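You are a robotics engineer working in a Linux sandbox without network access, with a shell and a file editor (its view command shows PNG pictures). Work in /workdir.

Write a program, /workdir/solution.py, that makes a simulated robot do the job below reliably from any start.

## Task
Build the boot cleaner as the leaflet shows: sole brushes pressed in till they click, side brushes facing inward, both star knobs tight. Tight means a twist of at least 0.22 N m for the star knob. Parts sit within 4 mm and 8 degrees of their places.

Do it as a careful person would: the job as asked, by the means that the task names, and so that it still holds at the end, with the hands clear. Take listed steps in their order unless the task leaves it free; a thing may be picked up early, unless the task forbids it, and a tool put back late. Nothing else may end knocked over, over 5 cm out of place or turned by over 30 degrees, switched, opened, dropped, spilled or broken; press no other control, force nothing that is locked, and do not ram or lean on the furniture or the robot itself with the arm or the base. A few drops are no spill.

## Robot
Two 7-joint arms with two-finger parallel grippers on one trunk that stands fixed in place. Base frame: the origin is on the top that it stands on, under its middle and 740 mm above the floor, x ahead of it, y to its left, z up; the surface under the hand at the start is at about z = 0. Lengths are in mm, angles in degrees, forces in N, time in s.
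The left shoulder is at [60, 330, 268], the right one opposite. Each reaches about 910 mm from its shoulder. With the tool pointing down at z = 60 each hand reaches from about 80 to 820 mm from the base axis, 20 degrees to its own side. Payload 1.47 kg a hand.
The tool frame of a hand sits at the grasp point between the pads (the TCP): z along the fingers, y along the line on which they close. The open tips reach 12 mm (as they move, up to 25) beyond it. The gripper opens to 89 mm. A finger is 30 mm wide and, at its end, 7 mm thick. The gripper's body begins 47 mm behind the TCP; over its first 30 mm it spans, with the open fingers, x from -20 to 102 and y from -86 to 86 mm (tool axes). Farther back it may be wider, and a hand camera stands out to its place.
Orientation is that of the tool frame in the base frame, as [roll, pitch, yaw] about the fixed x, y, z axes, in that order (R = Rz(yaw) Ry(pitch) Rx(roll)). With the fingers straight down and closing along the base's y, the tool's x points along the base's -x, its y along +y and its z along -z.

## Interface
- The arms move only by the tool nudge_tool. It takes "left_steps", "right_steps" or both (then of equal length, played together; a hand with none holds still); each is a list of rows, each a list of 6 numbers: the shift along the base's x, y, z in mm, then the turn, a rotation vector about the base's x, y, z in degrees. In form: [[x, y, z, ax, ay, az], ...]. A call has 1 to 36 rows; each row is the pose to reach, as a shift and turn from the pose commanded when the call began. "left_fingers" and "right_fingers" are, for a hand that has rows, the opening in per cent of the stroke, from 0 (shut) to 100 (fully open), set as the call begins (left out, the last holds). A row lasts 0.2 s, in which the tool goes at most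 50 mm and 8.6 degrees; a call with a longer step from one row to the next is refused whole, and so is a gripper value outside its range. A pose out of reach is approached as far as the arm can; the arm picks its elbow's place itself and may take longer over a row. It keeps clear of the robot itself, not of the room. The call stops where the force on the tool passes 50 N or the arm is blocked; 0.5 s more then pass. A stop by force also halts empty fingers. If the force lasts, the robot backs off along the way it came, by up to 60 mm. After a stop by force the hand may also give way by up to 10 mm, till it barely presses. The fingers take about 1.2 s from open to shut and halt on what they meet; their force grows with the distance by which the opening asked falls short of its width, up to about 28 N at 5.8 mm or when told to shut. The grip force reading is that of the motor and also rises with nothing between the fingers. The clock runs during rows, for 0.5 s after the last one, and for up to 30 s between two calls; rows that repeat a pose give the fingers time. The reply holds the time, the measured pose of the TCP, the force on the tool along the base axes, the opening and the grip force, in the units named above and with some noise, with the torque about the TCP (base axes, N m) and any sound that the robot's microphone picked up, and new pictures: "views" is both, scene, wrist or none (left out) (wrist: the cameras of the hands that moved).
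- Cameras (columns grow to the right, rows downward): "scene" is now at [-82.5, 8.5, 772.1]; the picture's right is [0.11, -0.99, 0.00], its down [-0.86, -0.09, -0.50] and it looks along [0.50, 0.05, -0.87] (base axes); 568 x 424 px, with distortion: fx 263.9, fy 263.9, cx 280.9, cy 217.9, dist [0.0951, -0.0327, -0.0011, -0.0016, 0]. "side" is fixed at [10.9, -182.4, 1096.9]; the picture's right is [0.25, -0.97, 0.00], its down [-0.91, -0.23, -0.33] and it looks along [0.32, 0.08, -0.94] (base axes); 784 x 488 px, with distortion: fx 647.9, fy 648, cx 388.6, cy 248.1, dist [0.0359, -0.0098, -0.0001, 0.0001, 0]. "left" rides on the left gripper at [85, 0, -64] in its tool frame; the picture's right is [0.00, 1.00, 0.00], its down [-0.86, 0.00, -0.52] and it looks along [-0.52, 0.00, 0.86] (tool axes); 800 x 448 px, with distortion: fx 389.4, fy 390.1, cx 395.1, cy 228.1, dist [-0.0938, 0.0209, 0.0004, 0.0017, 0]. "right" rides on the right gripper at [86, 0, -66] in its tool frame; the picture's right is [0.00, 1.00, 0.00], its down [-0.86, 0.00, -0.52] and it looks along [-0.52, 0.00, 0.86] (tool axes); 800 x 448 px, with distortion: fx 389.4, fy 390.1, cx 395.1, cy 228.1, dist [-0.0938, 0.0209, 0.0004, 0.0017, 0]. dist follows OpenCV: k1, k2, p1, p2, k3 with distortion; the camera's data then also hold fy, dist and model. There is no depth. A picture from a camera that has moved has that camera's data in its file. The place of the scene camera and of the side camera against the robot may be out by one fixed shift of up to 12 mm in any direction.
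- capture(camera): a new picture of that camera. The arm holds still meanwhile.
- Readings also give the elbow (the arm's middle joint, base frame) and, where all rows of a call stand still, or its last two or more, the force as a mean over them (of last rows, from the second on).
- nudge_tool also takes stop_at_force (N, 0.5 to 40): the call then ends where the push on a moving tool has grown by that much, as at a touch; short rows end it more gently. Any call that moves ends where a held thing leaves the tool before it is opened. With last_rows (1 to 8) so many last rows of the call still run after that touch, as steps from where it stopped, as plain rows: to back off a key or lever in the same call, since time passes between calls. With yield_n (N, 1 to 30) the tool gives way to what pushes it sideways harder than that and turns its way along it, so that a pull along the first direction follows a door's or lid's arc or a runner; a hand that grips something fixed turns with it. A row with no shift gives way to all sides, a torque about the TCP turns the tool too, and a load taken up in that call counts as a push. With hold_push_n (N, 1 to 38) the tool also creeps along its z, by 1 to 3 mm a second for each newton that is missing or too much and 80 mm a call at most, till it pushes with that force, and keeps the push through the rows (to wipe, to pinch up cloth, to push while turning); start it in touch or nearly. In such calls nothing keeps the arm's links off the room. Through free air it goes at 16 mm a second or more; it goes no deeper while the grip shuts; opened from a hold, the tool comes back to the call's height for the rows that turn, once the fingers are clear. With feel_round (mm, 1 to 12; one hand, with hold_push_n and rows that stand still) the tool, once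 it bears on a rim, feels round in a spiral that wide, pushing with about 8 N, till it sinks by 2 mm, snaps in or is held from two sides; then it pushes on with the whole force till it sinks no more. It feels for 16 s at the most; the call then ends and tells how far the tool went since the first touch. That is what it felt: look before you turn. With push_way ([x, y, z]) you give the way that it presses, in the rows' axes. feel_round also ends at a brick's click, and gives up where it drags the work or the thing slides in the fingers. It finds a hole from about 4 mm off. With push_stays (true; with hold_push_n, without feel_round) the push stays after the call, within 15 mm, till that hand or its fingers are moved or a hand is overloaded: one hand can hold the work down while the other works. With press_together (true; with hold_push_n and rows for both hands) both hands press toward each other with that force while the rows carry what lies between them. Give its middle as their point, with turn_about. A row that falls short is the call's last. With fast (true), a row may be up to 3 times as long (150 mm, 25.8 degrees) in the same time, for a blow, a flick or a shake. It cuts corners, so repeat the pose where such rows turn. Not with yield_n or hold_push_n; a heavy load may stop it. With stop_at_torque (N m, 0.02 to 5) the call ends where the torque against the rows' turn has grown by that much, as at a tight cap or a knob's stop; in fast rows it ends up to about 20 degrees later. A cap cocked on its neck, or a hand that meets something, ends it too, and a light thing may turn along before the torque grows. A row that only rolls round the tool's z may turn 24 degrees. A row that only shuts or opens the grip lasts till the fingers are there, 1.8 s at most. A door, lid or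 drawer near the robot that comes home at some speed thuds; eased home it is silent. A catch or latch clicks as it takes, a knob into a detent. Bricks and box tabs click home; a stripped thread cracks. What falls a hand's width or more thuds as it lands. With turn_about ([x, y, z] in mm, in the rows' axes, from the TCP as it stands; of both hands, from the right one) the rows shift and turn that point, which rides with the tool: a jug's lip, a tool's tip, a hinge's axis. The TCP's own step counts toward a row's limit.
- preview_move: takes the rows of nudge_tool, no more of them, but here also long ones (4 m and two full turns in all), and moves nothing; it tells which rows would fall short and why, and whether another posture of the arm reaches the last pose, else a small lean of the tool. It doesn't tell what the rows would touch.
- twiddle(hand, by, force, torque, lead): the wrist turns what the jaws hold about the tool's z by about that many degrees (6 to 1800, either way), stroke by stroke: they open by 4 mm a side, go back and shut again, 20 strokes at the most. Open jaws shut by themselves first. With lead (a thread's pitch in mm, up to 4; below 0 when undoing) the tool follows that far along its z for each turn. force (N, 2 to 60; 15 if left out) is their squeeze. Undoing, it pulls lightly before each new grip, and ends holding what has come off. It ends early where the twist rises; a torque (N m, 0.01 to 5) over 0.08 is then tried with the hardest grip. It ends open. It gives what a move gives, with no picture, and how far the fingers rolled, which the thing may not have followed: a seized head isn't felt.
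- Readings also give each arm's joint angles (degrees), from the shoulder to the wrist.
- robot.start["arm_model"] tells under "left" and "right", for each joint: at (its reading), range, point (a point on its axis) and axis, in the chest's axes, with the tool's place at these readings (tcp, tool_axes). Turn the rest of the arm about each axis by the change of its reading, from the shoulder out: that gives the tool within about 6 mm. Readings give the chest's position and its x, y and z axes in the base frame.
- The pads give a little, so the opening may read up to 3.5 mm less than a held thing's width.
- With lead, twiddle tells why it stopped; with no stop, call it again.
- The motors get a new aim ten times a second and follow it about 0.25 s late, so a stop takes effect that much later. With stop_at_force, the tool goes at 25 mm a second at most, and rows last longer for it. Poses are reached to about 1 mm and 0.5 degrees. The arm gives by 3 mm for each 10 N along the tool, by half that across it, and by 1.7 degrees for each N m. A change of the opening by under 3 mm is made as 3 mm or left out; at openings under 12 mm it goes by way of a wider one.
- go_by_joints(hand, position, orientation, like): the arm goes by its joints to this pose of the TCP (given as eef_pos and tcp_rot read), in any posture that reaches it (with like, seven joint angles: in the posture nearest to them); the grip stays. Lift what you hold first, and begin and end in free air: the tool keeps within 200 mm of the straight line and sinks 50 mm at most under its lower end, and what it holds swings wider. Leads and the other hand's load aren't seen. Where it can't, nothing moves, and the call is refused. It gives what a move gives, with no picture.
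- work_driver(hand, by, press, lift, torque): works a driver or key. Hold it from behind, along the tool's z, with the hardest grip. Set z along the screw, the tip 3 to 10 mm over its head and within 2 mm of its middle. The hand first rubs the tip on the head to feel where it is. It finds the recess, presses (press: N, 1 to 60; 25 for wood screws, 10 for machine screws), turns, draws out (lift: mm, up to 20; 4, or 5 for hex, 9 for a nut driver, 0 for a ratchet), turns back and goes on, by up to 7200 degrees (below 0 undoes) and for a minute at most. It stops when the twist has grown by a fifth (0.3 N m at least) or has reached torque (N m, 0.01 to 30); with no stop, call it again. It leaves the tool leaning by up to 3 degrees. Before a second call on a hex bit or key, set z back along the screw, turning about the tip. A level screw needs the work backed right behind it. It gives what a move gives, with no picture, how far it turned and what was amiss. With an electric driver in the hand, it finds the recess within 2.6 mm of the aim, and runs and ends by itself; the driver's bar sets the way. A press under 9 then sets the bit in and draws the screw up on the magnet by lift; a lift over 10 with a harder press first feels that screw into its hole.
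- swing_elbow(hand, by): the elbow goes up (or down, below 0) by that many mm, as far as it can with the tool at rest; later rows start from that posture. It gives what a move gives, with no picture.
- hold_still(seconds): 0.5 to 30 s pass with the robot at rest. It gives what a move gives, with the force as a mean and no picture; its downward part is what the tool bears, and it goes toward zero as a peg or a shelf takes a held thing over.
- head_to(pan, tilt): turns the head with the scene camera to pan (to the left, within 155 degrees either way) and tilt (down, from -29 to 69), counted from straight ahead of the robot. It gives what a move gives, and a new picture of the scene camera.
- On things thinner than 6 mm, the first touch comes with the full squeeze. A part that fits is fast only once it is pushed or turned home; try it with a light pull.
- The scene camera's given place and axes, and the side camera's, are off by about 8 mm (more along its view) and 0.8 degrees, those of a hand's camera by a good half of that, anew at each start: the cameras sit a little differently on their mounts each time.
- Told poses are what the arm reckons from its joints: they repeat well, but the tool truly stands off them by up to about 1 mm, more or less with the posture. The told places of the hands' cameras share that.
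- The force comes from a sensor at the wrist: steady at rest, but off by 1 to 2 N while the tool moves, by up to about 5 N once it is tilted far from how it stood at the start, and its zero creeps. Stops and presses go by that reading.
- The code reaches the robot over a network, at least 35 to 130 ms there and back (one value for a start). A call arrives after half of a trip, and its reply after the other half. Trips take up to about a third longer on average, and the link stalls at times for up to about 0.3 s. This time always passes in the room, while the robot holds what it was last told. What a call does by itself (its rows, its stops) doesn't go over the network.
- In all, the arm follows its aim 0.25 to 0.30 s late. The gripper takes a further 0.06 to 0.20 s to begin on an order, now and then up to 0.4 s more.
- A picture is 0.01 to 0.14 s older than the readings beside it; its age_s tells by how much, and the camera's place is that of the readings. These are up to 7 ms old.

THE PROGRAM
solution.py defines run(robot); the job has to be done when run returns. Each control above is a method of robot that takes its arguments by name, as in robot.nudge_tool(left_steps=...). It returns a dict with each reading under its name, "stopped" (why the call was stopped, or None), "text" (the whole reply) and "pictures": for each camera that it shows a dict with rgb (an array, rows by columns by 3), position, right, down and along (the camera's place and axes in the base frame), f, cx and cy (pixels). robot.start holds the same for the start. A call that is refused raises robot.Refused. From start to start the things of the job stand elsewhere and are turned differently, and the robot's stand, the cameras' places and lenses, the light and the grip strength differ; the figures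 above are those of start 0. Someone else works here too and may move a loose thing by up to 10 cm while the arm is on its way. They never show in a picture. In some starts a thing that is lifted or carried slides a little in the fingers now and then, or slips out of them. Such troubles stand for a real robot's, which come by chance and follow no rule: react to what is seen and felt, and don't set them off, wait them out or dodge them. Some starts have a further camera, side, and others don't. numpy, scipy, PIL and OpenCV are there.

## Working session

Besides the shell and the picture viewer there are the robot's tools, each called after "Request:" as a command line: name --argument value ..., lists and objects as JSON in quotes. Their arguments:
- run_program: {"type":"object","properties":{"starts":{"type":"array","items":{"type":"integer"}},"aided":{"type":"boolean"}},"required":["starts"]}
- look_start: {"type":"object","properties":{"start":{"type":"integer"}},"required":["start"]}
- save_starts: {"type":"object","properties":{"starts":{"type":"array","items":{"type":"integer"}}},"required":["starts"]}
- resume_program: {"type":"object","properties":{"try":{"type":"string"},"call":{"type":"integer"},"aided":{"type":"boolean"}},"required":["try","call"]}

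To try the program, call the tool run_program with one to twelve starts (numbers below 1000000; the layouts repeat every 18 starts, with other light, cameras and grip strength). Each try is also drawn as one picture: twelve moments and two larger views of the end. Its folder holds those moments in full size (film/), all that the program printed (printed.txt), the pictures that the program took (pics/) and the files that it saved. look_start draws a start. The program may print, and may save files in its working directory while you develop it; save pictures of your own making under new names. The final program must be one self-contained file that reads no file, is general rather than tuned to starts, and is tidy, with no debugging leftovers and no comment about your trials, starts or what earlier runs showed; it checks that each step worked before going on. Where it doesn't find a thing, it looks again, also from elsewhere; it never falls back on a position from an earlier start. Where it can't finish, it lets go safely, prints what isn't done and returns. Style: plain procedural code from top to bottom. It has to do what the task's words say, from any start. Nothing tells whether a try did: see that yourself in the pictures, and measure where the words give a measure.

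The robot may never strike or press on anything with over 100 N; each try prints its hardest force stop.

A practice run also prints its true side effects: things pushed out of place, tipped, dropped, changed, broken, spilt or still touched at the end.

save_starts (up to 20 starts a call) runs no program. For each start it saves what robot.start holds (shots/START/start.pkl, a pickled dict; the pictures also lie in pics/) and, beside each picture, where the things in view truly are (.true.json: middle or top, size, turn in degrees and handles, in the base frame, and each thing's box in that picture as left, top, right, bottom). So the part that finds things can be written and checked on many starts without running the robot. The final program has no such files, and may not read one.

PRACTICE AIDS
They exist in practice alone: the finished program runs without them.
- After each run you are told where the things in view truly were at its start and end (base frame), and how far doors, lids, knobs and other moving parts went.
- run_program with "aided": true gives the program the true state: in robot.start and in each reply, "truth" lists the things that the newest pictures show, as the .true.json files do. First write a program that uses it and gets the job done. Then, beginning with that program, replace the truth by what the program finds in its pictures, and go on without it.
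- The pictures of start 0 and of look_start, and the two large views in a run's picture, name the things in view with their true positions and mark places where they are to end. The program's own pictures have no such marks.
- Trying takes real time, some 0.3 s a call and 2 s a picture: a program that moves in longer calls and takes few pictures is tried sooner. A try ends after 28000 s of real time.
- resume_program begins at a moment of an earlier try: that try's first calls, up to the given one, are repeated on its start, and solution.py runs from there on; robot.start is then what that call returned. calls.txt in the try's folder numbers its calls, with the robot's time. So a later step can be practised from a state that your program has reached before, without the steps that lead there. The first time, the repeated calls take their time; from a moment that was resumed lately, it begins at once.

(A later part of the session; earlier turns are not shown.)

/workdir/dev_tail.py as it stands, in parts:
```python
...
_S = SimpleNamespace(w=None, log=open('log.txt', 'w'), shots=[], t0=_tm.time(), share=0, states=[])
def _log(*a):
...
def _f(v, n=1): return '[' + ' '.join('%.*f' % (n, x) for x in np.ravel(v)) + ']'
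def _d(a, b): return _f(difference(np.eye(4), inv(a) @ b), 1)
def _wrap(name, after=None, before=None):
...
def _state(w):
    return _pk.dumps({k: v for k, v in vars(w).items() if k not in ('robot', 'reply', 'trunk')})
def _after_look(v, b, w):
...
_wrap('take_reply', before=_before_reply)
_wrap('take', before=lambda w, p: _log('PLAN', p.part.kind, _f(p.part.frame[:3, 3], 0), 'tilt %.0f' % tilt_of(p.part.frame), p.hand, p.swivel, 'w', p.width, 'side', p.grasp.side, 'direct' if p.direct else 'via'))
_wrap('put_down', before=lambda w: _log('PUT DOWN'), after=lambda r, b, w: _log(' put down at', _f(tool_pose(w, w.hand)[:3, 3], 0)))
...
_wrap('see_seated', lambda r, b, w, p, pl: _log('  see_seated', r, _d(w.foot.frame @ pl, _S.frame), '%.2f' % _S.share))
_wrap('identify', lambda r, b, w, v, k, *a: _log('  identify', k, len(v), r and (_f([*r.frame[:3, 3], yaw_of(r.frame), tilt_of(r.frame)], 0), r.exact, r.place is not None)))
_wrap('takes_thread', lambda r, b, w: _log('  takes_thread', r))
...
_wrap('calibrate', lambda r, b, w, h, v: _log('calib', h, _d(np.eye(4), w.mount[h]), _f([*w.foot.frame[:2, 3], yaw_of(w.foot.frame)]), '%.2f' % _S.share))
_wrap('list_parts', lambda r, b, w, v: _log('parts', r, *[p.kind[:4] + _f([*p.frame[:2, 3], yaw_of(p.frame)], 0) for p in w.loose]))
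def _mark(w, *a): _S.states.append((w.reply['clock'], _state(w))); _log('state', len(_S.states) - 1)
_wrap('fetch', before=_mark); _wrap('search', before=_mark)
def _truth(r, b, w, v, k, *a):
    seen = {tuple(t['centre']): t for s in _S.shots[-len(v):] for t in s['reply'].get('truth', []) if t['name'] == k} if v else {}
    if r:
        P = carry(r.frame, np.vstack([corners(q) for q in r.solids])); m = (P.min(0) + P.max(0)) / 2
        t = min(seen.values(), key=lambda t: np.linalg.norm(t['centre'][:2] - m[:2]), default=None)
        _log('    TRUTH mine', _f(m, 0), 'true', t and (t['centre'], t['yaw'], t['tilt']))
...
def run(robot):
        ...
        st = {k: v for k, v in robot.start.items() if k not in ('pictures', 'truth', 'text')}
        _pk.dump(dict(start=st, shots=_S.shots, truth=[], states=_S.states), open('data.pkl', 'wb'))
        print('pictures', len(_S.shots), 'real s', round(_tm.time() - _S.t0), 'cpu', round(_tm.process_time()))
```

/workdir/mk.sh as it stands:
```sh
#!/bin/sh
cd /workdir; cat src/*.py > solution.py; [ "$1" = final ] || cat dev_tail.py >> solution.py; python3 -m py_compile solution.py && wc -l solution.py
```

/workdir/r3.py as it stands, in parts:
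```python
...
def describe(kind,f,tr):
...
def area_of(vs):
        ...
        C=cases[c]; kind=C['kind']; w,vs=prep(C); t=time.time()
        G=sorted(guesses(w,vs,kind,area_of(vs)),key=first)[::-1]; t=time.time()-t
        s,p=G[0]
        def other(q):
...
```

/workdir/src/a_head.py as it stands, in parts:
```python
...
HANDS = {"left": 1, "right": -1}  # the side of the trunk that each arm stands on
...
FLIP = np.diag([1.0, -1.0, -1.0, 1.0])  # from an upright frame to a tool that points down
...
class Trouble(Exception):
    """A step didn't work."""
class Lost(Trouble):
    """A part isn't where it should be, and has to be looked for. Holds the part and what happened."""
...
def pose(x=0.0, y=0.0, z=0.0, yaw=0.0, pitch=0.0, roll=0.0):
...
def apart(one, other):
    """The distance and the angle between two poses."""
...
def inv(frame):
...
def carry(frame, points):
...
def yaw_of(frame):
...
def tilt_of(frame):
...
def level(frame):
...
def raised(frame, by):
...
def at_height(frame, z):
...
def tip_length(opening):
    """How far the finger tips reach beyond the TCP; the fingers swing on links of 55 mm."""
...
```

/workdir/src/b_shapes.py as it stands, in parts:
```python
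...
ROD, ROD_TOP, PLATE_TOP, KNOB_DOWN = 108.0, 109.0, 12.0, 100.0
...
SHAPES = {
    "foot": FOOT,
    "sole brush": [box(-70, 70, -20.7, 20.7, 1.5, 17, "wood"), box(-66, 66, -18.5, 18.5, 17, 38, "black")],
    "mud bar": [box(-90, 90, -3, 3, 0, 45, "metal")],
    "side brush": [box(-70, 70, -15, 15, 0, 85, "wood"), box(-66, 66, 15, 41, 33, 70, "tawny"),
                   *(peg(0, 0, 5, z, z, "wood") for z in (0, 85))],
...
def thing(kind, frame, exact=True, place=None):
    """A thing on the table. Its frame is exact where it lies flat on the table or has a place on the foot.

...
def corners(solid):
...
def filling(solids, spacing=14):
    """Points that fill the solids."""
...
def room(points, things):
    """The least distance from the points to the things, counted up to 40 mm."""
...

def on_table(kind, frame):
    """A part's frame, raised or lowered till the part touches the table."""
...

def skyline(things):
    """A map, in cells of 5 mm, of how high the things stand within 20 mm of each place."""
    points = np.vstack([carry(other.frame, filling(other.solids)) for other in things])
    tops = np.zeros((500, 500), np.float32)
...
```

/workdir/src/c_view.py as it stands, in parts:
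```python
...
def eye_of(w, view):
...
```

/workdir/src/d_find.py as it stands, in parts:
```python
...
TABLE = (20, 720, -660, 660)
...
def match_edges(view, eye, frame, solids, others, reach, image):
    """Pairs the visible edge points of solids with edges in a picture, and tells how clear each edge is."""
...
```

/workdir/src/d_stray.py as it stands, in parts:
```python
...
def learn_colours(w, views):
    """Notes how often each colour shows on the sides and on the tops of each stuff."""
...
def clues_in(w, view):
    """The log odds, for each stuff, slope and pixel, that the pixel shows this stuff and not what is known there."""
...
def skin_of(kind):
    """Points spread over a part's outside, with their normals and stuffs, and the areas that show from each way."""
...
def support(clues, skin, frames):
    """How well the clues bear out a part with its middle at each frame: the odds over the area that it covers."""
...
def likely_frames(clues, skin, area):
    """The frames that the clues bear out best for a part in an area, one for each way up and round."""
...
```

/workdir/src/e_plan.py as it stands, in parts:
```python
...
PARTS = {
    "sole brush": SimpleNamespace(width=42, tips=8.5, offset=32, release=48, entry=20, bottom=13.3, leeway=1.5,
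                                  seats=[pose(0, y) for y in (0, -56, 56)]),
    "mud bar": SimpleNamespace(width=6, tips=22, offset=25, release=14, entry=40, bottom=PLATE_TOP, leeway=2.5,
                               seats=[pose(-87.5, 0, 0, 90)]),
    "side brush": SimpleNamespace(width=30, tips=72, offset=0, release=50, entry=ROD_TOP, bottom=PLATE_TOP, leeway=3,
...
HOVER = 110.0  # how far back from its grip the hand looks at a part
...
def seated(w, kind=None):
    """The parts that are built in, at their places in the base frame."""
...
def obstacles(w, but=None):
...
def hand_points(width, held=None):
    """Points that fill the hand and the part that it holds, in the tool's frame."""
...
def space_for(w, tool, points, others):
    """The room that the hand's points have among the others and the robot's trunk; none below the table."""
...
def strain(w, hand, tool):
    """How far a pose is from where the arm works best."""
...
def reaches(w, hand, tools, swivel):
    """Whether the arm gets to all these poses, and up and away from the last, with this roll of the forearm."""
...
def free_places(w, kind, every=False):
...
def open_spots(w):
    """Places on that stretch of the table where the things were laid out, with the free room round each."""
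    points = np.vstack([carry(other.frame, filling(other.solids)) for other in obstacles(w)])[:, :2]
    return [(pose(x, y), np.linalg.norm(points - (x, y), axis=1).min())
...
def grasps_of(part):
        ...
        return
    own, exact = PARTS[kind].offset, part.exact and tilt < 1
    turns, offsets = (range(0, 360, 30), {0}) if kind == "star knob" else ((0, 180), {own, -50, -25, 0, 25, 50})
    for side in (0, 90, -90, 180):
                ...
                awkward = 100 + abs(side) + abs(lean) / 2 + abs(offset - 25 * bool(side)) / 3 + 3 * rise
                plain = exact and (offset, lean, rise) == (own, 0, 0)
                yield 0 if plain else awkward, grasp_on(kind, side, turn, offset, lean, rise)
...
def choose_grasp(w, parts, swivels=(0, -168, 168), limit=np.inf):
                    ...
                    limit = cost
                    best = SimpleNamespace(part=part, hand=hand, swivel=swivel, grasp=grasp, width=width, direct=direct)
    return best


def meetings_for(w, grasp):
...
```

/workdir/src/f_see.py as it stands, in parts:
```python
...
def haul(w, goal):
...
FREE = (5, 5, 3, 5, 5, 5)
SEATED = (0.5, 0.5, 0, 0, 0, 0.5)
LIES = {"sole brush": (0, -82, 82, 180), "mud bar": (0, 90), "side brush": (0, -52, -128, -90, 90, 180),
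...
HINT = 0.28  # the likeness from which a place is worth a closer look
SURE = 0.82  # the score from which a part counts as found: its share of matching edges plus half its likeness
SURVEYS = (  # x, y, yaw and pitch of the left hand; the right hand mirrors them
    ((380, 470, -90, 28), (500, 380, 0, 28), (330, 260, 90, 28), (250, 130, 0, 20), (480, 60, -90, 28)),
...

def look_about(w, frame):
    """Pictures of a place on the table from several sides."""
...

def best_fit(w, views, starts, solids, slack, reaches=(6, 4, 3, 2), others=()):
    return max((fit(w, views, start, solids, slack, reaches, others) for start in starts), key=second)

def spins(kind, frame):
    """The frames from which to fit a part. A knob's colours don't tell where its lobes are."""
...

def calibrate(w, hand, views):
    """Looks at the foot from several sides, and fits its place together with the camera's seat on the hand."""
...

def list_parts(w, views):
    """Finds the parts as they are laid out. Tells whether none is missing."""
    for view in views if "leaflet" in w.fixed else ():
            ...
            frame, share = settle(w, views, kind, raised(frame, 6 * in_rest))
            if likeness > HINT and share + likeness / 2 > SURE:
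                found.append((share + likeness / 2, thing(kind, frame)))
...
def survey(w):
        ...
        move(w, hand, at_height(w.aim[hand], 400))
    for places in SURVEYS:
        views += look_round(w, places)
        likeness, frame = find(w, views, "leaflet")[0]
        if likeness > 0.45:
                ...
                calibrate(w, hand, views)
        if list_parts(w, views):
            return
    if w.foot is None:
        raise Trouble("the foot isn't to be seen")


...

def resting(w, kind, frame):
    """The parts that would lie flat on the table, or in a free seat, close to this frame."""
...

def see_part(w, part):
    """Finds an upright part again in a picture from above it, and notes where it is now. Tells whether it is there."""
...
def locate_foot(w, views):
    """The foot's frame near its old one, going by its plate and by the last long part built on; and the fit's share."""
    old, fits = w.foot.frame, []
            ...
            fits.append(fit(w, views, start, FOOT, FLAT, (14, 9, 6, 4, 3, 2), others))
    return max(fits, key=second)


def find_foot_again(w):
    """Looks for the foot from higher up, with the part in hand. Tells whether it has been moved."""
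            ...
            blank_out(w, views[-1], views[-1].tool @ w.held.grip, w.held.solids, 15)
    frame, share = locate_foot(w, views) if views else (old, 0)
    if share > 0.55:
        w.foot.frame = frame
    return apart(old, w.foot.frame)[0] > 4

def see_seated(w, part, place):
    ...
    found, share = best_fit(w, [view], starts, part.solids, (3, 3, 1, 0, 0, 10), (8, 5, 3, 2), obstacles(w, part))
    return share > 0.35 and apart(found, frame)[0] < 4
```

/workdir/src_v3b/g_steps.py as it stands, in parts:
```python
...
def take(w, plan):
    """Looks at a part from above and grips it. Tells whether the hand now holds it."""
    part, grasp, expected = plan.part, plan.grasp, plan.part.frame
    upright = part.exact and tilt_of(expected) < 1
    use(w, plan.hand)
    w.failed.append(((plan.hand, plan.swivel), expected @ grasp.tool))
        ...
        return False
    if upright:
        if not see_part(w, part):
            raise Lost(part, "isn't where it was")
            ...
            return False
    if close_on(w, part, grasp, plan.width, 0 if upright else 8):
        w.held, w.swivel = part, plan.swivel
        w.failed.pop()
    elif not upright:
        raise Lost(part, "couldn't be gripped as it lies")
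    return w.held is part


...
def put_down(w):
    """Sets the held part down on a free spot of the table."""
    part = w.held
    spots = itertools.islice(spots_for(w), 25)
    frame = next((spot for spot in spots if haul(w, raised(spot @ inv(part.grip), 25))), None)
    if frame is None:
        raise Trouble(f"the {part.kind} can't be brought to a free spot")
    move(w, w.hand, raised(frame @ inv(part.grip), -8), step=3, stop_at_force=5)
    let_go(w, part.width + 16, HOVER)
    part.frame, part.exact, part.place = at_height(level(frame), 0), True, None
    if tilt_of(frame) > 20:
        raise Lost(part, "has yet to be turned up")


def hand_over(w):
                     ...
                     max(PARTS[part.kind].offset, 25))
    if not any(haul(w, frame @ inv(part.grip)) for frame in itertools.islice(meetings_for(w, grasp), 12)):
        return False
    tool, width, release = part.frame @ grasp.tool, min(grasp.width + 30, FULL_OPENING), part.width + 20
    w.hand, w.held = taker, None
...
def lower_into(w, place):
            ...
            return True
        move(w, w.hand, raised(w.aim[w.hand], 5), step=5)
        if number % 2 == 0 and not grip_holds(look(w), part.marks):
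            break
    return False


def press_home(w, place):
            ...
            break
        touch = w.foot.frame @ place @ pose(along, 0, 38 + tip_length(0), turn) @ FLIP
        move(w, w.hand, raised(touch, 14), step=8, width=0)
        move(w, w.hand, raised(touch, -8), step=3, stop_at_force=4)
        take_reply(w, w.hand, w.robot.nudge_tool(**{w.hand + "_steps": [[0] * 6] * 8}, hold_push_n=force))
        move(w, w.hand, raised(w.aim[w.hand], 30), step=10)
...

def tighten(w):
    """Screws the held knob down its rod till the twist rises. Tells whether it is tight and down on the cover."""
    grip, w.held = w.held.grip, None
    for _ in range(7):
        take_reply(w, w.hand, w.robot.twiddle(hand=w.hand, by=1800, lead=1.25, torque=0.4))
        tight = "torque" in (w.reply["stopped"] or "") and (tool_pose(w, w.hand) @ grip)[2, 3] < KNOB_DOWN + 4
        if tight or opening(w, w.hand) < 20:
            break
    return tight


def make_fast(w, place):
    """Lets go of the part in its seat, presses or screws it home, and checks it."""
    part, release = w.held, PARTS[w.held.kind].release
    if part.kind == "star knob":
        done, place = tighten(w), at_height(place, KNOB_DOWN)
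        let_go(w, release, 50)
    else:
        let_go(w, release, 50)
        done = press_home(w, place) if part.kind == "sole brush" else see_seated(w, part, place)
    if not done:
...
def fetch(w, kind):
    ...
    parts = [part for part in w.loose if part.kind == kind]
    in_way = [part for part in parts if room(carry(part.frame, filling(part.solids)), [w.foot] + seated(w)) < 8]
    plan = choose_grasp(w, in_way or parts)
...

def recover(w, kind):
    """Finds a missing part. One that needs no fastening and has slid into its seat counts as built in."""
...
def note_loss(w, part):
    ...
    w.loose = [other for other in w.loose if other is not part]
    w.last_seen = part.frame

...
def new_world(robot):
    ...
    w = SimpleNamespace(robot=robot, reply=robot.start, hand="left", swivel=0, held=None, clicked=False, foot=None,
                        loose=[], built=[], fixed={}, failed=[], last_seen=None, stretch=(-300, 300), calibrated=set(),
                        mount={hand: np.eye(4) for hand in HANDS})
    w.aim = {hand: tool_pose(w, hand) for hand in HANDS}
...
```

```bash
cd /workdir && python3 - <<'E'
s=open('src/f_see.py').read()
a=s.index('SEATED = '); b=s.index('HINT = ')
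s=s[:a]+s[b:]
s=s.replace('''SURE = 0.82  # the score from which a part counts as found: its share of matching edges plus half its likeness
''','')
# look_about
a=s.index('def look_about('); b=s.index('def best_fit(')
s=s[:a]+'''def look_about(w, spot):
    """Slanting pictures of a point over the table, from several sides."""
    views, place, points = [], pose(*spot), hand_points(0)
    for hand in sorted(HANDS, key=lambda name: abs(bearing_of(w, name, place)[1] - 380) + 60 * (name != w.hand)):
        last, bearing = -np.inf, bearing_of(w, hand, place)[0]
        for turn, pitch in itertools.product(range(-150, 181, 30), (-10, 5, 20)):
            tool = place @ pose(yaw=bearing + turn) @ FLIP @ pose(pitch=pitch) @ pose(15, 0, -205)
            if turn > last + 60 and space_for(w, tool, points, obstacles(w)) > 30 and reaches(w, hand, [tool], 0):
                seen = look_from(w, hand, [tool])
                views, last = views + seen, turn if seen else last
        if len(views) > 2:
            break
    return views


'''+s[b:]
a=s.index('def spins('); b=s.index('def calibrate(')
s=s[:a]+'''def settle(w, views, kind, frame, others=(), slack=FLAT):
    """Fits a part that lies as the frame tells, from about where it is."""
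    nudges = {"star knob": [pose(yaw=turn) for turn in (-20, 0, 20)],
              "sole brush": [pose(x, yaw=turn) for x in (-4, 0, 4) for turn in (-2, 2)]}.get(kind, [pose()])
    return best_fit(w, views, [frame @ nudge for nudge in nudges], SHAPES[kind], slack, (8, 5, 3, 2), others)


'''+s[b:]
s=s.replace('''def list_parts(w, views):
    """Finds the parts as they are laid out. Tells whether none is missing."""''','''def list_parts(w, views, least):
    """Finds the parts as they are laid out, by their edges and likeness. Tells whether none is missing."""''')
s=s.replace('share + likeness / 2 > SURE:','share + likeness / 2 > least:')
s=s.replace('''    for places in SURVEYS:
        views += look_round(w, places)
''','''    for places, least in zip(SURVEYS, (0.8, 0.66)):
        views += look_round(w, places)
''')
s=s.replace('''        if list_parts(w, views):
            return
    if w.foot is None:
        raise Trouble("the foot isn't to be seen")
''','''        if list_parts(w, views, least):
            break
    if w.foot is None:
        raise Trouble("the foot isn't to be seen")
    learn_colours(w, views)
''')
a=s.index('def resting('); b=s.index('def see_part(')
s=s[:a]+'''def as_it_lies(w, views, kind, frame):
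    """The part at this frame. If it all but sits in a free seat or stands on the table, it is set there exactly."""
    if kind == "mud bar" and frame[2, 2] < 0:
        frame = frame @ pose(z=45, roll=180)
    ends, limit = ([[0, 0, 0], [0, 0, 24]], 8) if kind == "star knob" else (corners(SHAPES[kind][0]), 5)
    for place in free_places(w, kind, every=True) + [None]:
        exact = at_height(level(frame), 0) if place is None else w.foot.frame @ place
        if np.linalg.norm(carry(exact, ends) - carry(frame, ends), axis=1).max() < limit:
            exact = level(frame) if kind == "star knob" and place is not None else exact
            return thing(kind, settle(w, views, kind, exact, obstacles(w))[0], place=place)
    lowest = lowest_of(kind, frame)
    return thing(kind, raised(frame, -lowest * (lowest < 3)), exact=False)


def edges_explained(w, views, frame, solids):
    """At how many places of the pictures a clear edge lies on an edge of the solids."""
    matches = [match_edges(view, eye_of(w, view), frame, solids, obstacles(w), 2, view.colour) for view in views]
    return sum(len(np.unique(match.pixels[(abs(match.offsets) < 1.2) & (match.clarity > 0.4)] // 4, axis=0))
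               for match in matches)


def identify(w, views, kind, area):
    """The best guess at a part of the kind that lies in an area and isn't known yet, as (certainty, part)."""
    if not views:
        return 0, None
    others, solids, skin, clues = obstacles(w), SHAPES[kind], skin_of(kind), [clues_in(w, view) for view in views]
    fits = [settle(w, views, kind, frame, others, FREE) for frame in likely_frames(clues, skin, area)]
    frames, shares = map(np.array, zip(*fits))
    odds = support(clues, skin, frames @ pose(*skin.middle))
    edges = np.array([edges_explained(w, views, frame, solids) for frame in frames])
    sunk = [max(1.5, -room(carry(frame, filling(solids, 6)), others), -lowest_of(kind, frame)) for frame in frames]
    best = np.argmax(shares + edges / (edges.max() + 1) + 0.8 * odds - 0.04 * np.array(sunk))
    return shares[best] * odds[best], as_it_lies(w, views, kind, frames[best])


def search(w, kind, spot):
    """Finds a missing part: looks round the spot where it last was, then all over the table; and closer at a guess."""
    for places in (None, *SURVEYS):
        if places:
            certainty, part = identify(w, look_round(w, places), kind, TABLE)
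            spot = middle_of(part) if certainty > 0.03 else None
        for least in (0.3, 0.3) if places else (0.9, 0.3, 0.3):
            if spot is None:
                break
            views = look_about(w, spot)
            if len(views) > 2 and np.linalg.norm(spot - w.foot.frame[:3, 3]) < 220:
                locate_foot(w, views)
            certainty, part = identify(w, views, kind, around(pose(*spot), 200))
            if certainty > least and np.linalg.norm((middle_of(part) - spot)[:2]) < 110:
                return part
            spot = middle_of(part) if certainty > 0.03 else None
    raise Trouble(f"a {kind} isn't to be found")


'''+s[b:]
s=s.replace('''    """The foot's frame near its old one, going by its plate and by the last long part built on; and the fit's share."""''','''    """Notes where the foot is now, if the pictures show it: by its plate and by the last long part built on."""''')
s=s.replace('''    return max(fits, key=second)


def find_foot_again''','''    frame, share = max(fits, key=second)
    if share > 0.55:
        w.foot.frame = frame


def find_foot_again''')
s=s.replace('''    frame, share = locate_foot(w, views) if views else (old, 0)
    if share > 0.55:
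        w.foot.frame = frame
''','''    if views:
        locate_foot(w, views)
''')
s=s.replace('return share > 0.35 and apart(found, frame)[0] < 4','return share > 0.5 and apart(found, frame)[0] < 4')
open('src/f_see.py','w').write(s)

s=open('src/b_shapes.py').read()
a=s.index('def on_table('); b=s.index('def skyline(')
s=s[:a]+'''def lowest_of(kind, frame):
    return min(carry(frame, corners(solid))[:, 2].min() for solid in SHAPES[kind])


def body_of(other):
    """Points that fill a thing where it is."""
    return carry(other.frame, filling(other.solids))


def middle_of(other):
    return body_of(other).mean(axis=0)


'''+s[b:]
s=s.replace('np.vstack([carry(other.frame, filling(other.solids)) for other in things])','np.vstack([body_of(other) for other in things])')
s=s.replace('''Its frame is exact where it lies flat on the table or has a place on the foot.''','''Its frame is exact where it stands upright on the table or has a place on the foot.''')
open('src/b_shapes.py','w').write(s)

s=open('src/e_plan.py').read()
s=s.replace('np.vstack([carry(other.frame, filling(other.solids)) for other in obstacles(w)])','np.vstack([body_of(other) for other in obstacles(w)])')
s=s.replace('''    own, exact = PARTS[kind].offset, part.exact and tilt < 1
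''','''    own = PARTS[kind].offset
''').replace('plain = exact and (offset','plain = part.exact and (offset')
s=s.replace('''                    best = SimpleNamespace(part=part, hand=hand, swivel=swivel, grasp=grasp, width=width, direct=direct)
    return best
''','''                    best = SimpleNamespace(part=part, hand=hand, swivel=swivel, grasp=grasp, width=width, direct=direct,
                                           cramped=space < 2 or extra < 12)
    return best


def drags_for(w, part):
    """Ways to draw a part toward open table, the best first: a hand, its shut fingers' pose on the part, a shift."""
    others, body, points = obstacles(w, part), body_of(part), hand_points(0)
    top = np.append(middle_of(part)[:2], body[:, 2].max() + 3)

    def badness(shift):
        reach = min(abs(bearing_of(w, hand, pose(*top + shift))[1] - 380) for hand in HANDS)
        return reach / 10 - sum(min(room(body + shift * share, others + w.trunk), 30) for share in (0.3, 0.6, 1))

    for shift in sorted((70 * pose(yaw=turn)[:3, 0] for turn in range(0, 360, 20)), key=badness)[:5]:
        choice, offsets = [], (0,) if part.kind == "star knob" else (0, -35, 35)
        for offset, turn, lean in itertools.product(offsets, range(0, 360, 30), (0, -20, 20)):
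            tips = top + offset * part.frame[:3, 0] * [1, 1, 0]
            tool = pose(*tips, turn) @ FLIP @ pose(pitch=lean) @ pose(z=-tip_length(0))
            way = [raised(tool, HOVER), tool, pose(*shift) @ tool]
            space = min(space_for(w, station, points, others) for station in way)
            choice += [(strain(w, hand, tool) + abs(offset) / 2 - min(space, 20), hand, way)
                       for hand in HANDS if space > 2]
        usable = ((hand, way[1], shift) for _, hand, way in sorted(choice, key=first) if reaches(w, hand, way, 0))
        yield from itertools.islice(usable, 2)
''')
open('src/e_plan.py','w').write(s)

s=open('src/g_steps.py').read()
s=s.replace('''    part, grasp, expected = plan.part, plan.grasp, plan.part.frame
    upright = part.exact and tilt_of(expected) < 1
''','''    part, grasp, expected = plan.part, plan.grasp, plan.part.frame
''')
s=s.replace('''    if upright:
        if not see_part''','''    if part.exact:
        if not see_part''')
s=s.replace('''    if close_on(w, part, grasp, plan.width, 0 if upright else 8):
        w.held, w.swivel = part, plan.swivel
        w.failed.pop()
    elif not upright:
        raise Lost(part, "couldn't be gripped as it lies")
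    return w.held is part
''','''    if close_on(w, part, grasp, plan.width, 0 if part.exact else 8):
        w.held, w.swivel, w.misses = part, plan.swivel, 0
        w.failed.pop()
        return True
    w.misses += 1
    if not part.exact or w.misses > 1:
        raise Lost(part, "couldn't be gripped as it lies")
    return False


def draw_clear(w, part):
    """Sets the shut fingers on a part and draws it toward open table, if a hand gets there."""
    for hand, tool, shift in drags_for(w, part):
        use(w, hand)
        if travel(w, hand, raised(tool, HOVER), width=0) and in_reach(w, hand, tool, pose(*shift) @ tool):
            move(w, hand, raised(tool, 15), step=20, stop_at_force=10)
            if not move(w, hand, raised(tool, -np.ptp(body_of(part)[:, 2]) - 3), step=3, stop_at_force=4):
                move(w, hand, pose(*shift) @ w.aim[hand], step=5, hold_push_n=6)
            move(w, hand, raised(w.aim[hand], HOVER), step=20)
            part.frame, w.misses = pose(*shift) @ part.frame, 0
            raise Lost(part, "had to be drawn clear")
''')
s=s.replace('''    part.frame, part.exact, part.place = at_height(level(frame), 0), True, None
    if tilt_of(frame) > 20:
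        raise Lost(part, "has yet to be turned up")
''','''    part.frame, part.place = frame, None
    if not part.exact:
        raise Lost(part, "has been set down for a new look")
    part.frame = at_height(level(frame), 0)
''')
s=s.replace('''    if not any(haul(w, frame @ inv(part.grip)) for frame in itertools.islice(meetings_for(w, grasp), 12)):
        return False
''','''    meetings = itertools.islice(meetings_for(w, grasp), 12)
    if not any(haul(w, frame @ inv(part.grip)) for frame in meetings) or not grip_holds(look(w), part.marks):
        return False
''')
s=s.replace('''        move(w, w.hand, raised(w.aim[w.hand], 5), step=5)
        if number % 2 == 0 and not grip_holds(look(w), part.marks):
            break
    return False
''','''        blocked = number > 1 and data.bottom + 10 < underside(w) < data.entry - 45
        move(w, w.hand, raised(w.aim[w.hand], 5), step=5)
        if blocked or number % 2 == 0 and not grip_holds(look(w), part.marks):
            break
    part.exact = False
    return False


def feel_top(w, top):
    """Lowers the shut fingers onto a level frame till they touch. Tells by how much higher they did."""
    touch = raised(top, tip_length(0)) @ FLIP
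    move(w, w.hand, raised(touch, 14), step=8, width=0)
    move(w, w.hand, raised(touch, -8), step=3, stop_at_force=4)
    return tool_pose(w, w.hand)[2, 3] - touch[2, 3]
''')
s=s.replace('''        touch = w.foot.frame @ place @ pose(along, 0, 38 + tip_length(0), turn) @ FLIP
        move(w, w.hand, raised(touch, 14), step=8, width=0)
        move(w, w.hand, raised(touch, -8), step=3, stop_at_force=4)
''','''        feel_top(w, w.foot.frame @ place @ pose(along, 0, 38, turn))
''')
a=s.index('def tighten('); b=s.index('def make_fast(')
s=s[:a]+'''def tighten(w):
    """Screws the held knob down its rod till the twist rises, and lets go. Tells whether it is tight on the cover."""
    knob, start = level(tool_pose(w, w.hand) @ w.held.grip), tool_pose(w, w.hand)
    w.held = None
    for _ in range(6):
        take_reply(w, w.hand, w.robot.twiddle(hand=w.hand, by=1800, lead=1.25, torque=0.4))
        tight = "torque" in (w.reply["stopped"] or "")
        if tight or opening(w, w.hand) < 20:
            break
        shift = start[:3, 3] - w.aim[w.hand][:3, 3] + [0, 0, KNOB_DOWN + 2 - knob[2, 3]]
        move(w, w.hand, pose(*shift) @ w.aim[w.hand], step=3, stop_at_force=8)
    let_go(w, PARTS["star knob"].release, 40)
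    gap = feel_top(w, pose(*knob[:2, 3], KNOB_DOWN + 24, yaw_of(w.aim[w.hand])))
    move(w, w.hand, raised(w.aim[w.hand], 30), step=10)
    return tight and abs(gap) < 2.5


'''+s[b:]
s=s.replace('''    part, release = w.held, PARTS[w.held.kind].release
    if part.kind == "star knob":
        done, place = tighten(w), at_height(place, KNOB_DOWN)
        let_go(w, release, 50)
    else:
        let_go(w, release, 50)
''','''    part = w.held
    if part.kind == "star knob":
        done, place = tighten(w), at_height(place, KNOB_DOWN)
    else:
        let_go(w, PARTS[part.kind].release, 50)
''')
a=s.index('    in_way = [part for part in parts'); b=s.index('def recover(')
s=s[:a]+'''    parts = [part for part in parts if room(body_of(part), [w.foot] + seated(w)) < 8] or parts
    plan = choose_grasp(w, parts)
    part = plan.part if plan else parts[0]
    if part.place is None and (not plan or w.misses > 1 or plan.cramped and lowest_of(kind, part.frame) < 3):
        draw_clear(w, part)
    if plan is None:
        raise Trouble(f"no hand can take a {kind}")
    if not take(w, plan):
        return
    if kind == "star knob" and part.place is not None:
        return make_fast(w, part.place)
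    while part.side and not plan.swivel and hand_over(w):
        plan.direct = kind == "mud bar" and not part.side
    if plan.direct:
        build_in(w)


'''+s[b:]
s=s.replace('w.last_seen = part.frame','w.last_seen = np.append(middle_of(part)[:2], 35)')
s=s.replace('''fixed={}, failed=[], last_seen=None, stretch=(-300, 300), calibrated=set(),
                        mount=''','''fixed={}, failed=[], misses=0, last_seen=None, stretch=(-300, 300),
                        colours=None, calibrated=set(), mount=''')
open('src/g_steps.py','w').write(s)

s=open('dev_tail.py').read()
s=s.replace('''_wrap('identify', lambda r, b, w, v, k, *a: _log('  identify', k, len(v), r and (_f([*r.frame[:3, 3], yaw_of(r.frame), tilt_of(r.frame)], 0), r.exact, r.place is not None)))''','''_wrap('identify', lambda r, b, w, v, k, *a: _log('  identify', k, len(v), '%.2f' % r[0], r[1] and (_f([*r[1].frame[:3, 3], yaw_of(r[1].frame), tilt_of(r[1].frame)], 0), r[1].exact, r[1].place is not None)))
_wrap('draw_clear', lambda r, b, w, p: _log(' no drag possible'), lambda w, p: _log('DRAG', p.kind, _f(middle_of(p), 0)))
_wrap('feel_top', lambda r, b, *a: _log('  feel_top %.1f' % r))
_wrap('locate_foot', lambda r, b, w, v: _log('  locate_foot', _d(b, w.foot.frame), '%.2f' % _S.share), lambda w, v: w.foot.frame)''')
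s=s.replace('''def _truth(r, b, w, v, k, *a):
''','''def _truth(r, b, w, v, k, *a):
    r = r[1]
''').replace('''        P = carry(r.frame, np.vstack([corners(q) for q in r.solids])); m = (P.min(0) + P.max(0)) / 2
''','''        P = np.vstack([corners(q) for q in r.solids]); m = carry(r.frame, (P.min(0) + P.max(0)) / 2)
''').replace("lambda r, b, w, v: _log('parts'","lambda r, b, w, v, l: _log('parts'")
s=s.replace("if k not in ('robot', 'reply', 'trunk')","if k not in ('robot', 'reply', 'trunk', 'colours')")
s=s.replace("truth=[], states=_S.states)","truth=[], states=_S.states, colours=_S.w and _S.w.colours)")
s=s.replace("'direct' if p.direct else 'via'))","'direct' if p.direct else 'via', 'cramped' * bool(p.cramped)))")
open('dev_tail.py','w').write(s)
s=open('r3.py').read()
a=s.index("        G=sorted(guesses")
s=s[:a]+'''        s,p=identify(w,vs,kind,area_of(vs)); t=time.time()-t
        print(c,kind[:4],'%.0fs %.2f'%(t,s),'S' if p.place is not None else 'E' if p.exact else '-',describe(kind,p.frame,C['truth']),flush=True)
'''
open('r3.py','w').write(s)
E
./mk.sh; export OMP_NUM_THREADS=1 OPENBLAS_NUM_THREADS=1; (python3 r3.py r 0 37 > my/o1.txt 2>&1 &  python3 r3.py r 37 74 > my/o2.txt 2>&1; wait); paste my/o1.txt my/o2.txt
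```

```text
1765 solution.py
0 sole 7s 1.69 E (-1 1 1 t0)	37 rain 3s 1.10 - (-1 1 0 t0)
1 mud  2s 2.77 - (-1 1 1 t0)	38 star 6s 1.08 - at [213. -45.  12.] t178
2 rain 4s 2.21 E (0 0 0 t0)	39 star 15s 1.18 - at [ 374. -188.   12.] t179
3 rain 4s 2.55 E (0 0 0 t0)	40 star 6s 1.38 - (0 1 -2 t0)
4 sole 6s 1.69 - (1 1 -7 t-1)	41 star 7s 1.49 - (1 1 0 t0)
5 sole 7s 1.62 S (0 -1 1 t0)	42 sole 7s 1.93 - (0 0 0 t1)
6 sole 7s 1.80 - at [ 226. -150.   19.] t179	43 sole 9s 1.66 S (-1 0 1 t0)
7 side 6s 1.34 E (1 -1 0 t0)	44 rain 5s 2.31 E (-1 0 0 t0)
8 rain 3s 2.23 E (1 0 0 t0)	45 rain 4s 1.31 - (-1 0 -1 t0)
9 rain 5s 2.19 E (0 0 0 t0)	46 rain 4s 1.50 - at [530. 299.   8.] t180
10 rain 1s 2.85 E (0 0 0 t0)	47 rain 5s 2.09 E (-1 1 0 t0)
11 sole 8s 2.01 - (-1 0 -1 t0)	48 star 8s 0.89 - (-1 0 -1 t2)
12 sole 8s 2.12 - (-1 0 0 t-1)	49 star 7s 0.01 - (-3 1 12 t70)
13 sole 7s 1.54 - (-2 2 0 t0)	50 star 17s 1.27 - (-1 0 1 t2)
14 mud  3s 2.27 - (-2 3 0 t0)	51 mud  3s 0.00 - (-147 167 62 t71)
15 mud  3s 3.11 - (0 1 0 t0)	52 mud  3s 0.73 - (2 0 -1 t0)
16 mud  3s 2.66 - (-2 3 1 t-2)	53 side 6s 1.39 E (1 0 0 t0)
17 mud  3s 3.21 - (1 1 1 t-2)	54 side 7s 1.62 - (1 1 1 t-1)
18 mud  3s 2.35 - (0 0 3 t-7)	55 rain 4s -0.01 - (216 -64 19 t19)
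19 mud  3s 2.72 - (1 0 4 t-10)	56 rain 10s 0.18 - (4 1 2 t14)
20 sole 8s 1.48 - (0 1 0 t1)	57 rain 5s 1.93 E (2 1 0 t0)
21 side 7s 1.09 - (-1 0 5 t0)	58 star 8s -0.00 - (-1 0 4 t67)
22 side 6s 0.87 - (-1 1 5 t1)	59 star 18s 0.78 S (1 0 -1 t0)
23 side 6s 1.59 - (-1 1 0 t0)	60 sole 7s 0.91 - (-1 1 1 t3)
24 rain 5s 2.02 E (0 -1 0 t0)	61 sole 15s 0.50 - (4 4 -6 t-2)
25 rain 4s 0.50 - (-1 0 2 t1)	62 sole 7s 1.18 - (1 -1 -1 t4)
26 rain 9s 0.34 - (-1 -1 -1 t2)	63 sole 7s 1.38 - (0 -1 1 t4)
27 sole 8s 1.48 - (-1 1 0 t-2)	64 sole 7s 1.63 E (0 -1 1 t0)
28 sole 7s 1.01 - (0 1 0 t2)	65 sole 7s 1.53 E (0 0 1 t0)
29 sole 15s 0.77 - (0 1 -1 t0)	66 sole 7s 1.55 E (0 -1 1 t0)
30 mud  3s 2.62 - (1 2 0 t0)	67 mud  3s 2.34 - (1 -1 1 t-1)
31 mud  3s 2.94 - (0 2 0 t0)	68 mud  3s 2.51 - (0 0 0 t0)
32 mud  3s 2.26 - (0 1 0 t1)	69 mud  3s 2.26 - (0 0 0 t1)
33 mud  3s 2.55 - (0 1 1 t0)	70 mud  3s 2.72 - (0 0 0 t0)
34 side 6s 1.45 - (1 1 5 t0)	71 rain 4s 2.24 E (0 -1 0 t0)
35 side 12s 1.02 - (0 2 5 t0)	72 rain 5s 1.89 E (0 1 0 t0)
36 side 6s 1.43 - (0 1 6 t0)	73 rain 5s 1.17 - at [382.  37.   8.] t180
```

```bash
cd /workdir; ls; wc -l src/*.py; cat mk.sh lg.sh; ls runs | tail -20
```

```text
__pycache__
collect_tail.py
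dat.py
dbg_tail.py
dev_tail.py
exp2_tail.py
exp_tail.py
fitfoot.py
inj_tail.py
kin.py
lab.py
lab2.py
lg.sh
lib0.py
m2.py
mk.sh
mkcases.py
mklay.py
my
p.py
pics
r1.py
r2.py
r3.py
r4.py
r5.py
r6.py
r7.py
runs
shots
solution.py
src
src_v1
src_v2
src_v3a
src_v3b
start0
t1.py
t10.py
t11.py
t12.py
t13.py
t14.py
t15.py
t16.py
t17.py
t18.py
t19.py
t2.py
t20.py
t21.py
t22.py
t23.py
t24.py
t25.py
t26.py
t3.py
t4.py
t5.py
t6.py
t7.py
t8.py
t9.py
test_tail.py
vis0.py
vw.py
  102 src/a_head.py
  136 src/b_arm.py
  169 src/b_shapes.py
   87 src/c_view.py
  151 src/d_find.py
  133 src/d_stray.py
  236 src/e_plan.py
  347 src/f_see.py
  312 src/g_steps.py
 1673 total
#!/bin/sh
cd /workdir; cat src/*.py > solution.py; [ "$1" = final ] || cat dev_tail.py >> solution.py; python3 -m py_compile solution.py && wc -l solution.py
#!/bin/sh
# lg.sh run from to
awk -v a=${2:-0} -v b=${3:-99999} '$1>=a && $1<=b' runs/$1/log.txt | grep -v " state \|  look \|see_foot True\|grip_holds True\|see_part True\|reach False" | uniq -f1 | cut -c1-${4:-135}
019_start33
020_start34
021_start34
022_start30
022_start31
022_start32
022_start33
022_start35
022_start36
022_start37
022_start38
023_start33
024_start33
024_start36
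024_start38
024_start39
024_start40
024_start41
024_start42
024_start43
```

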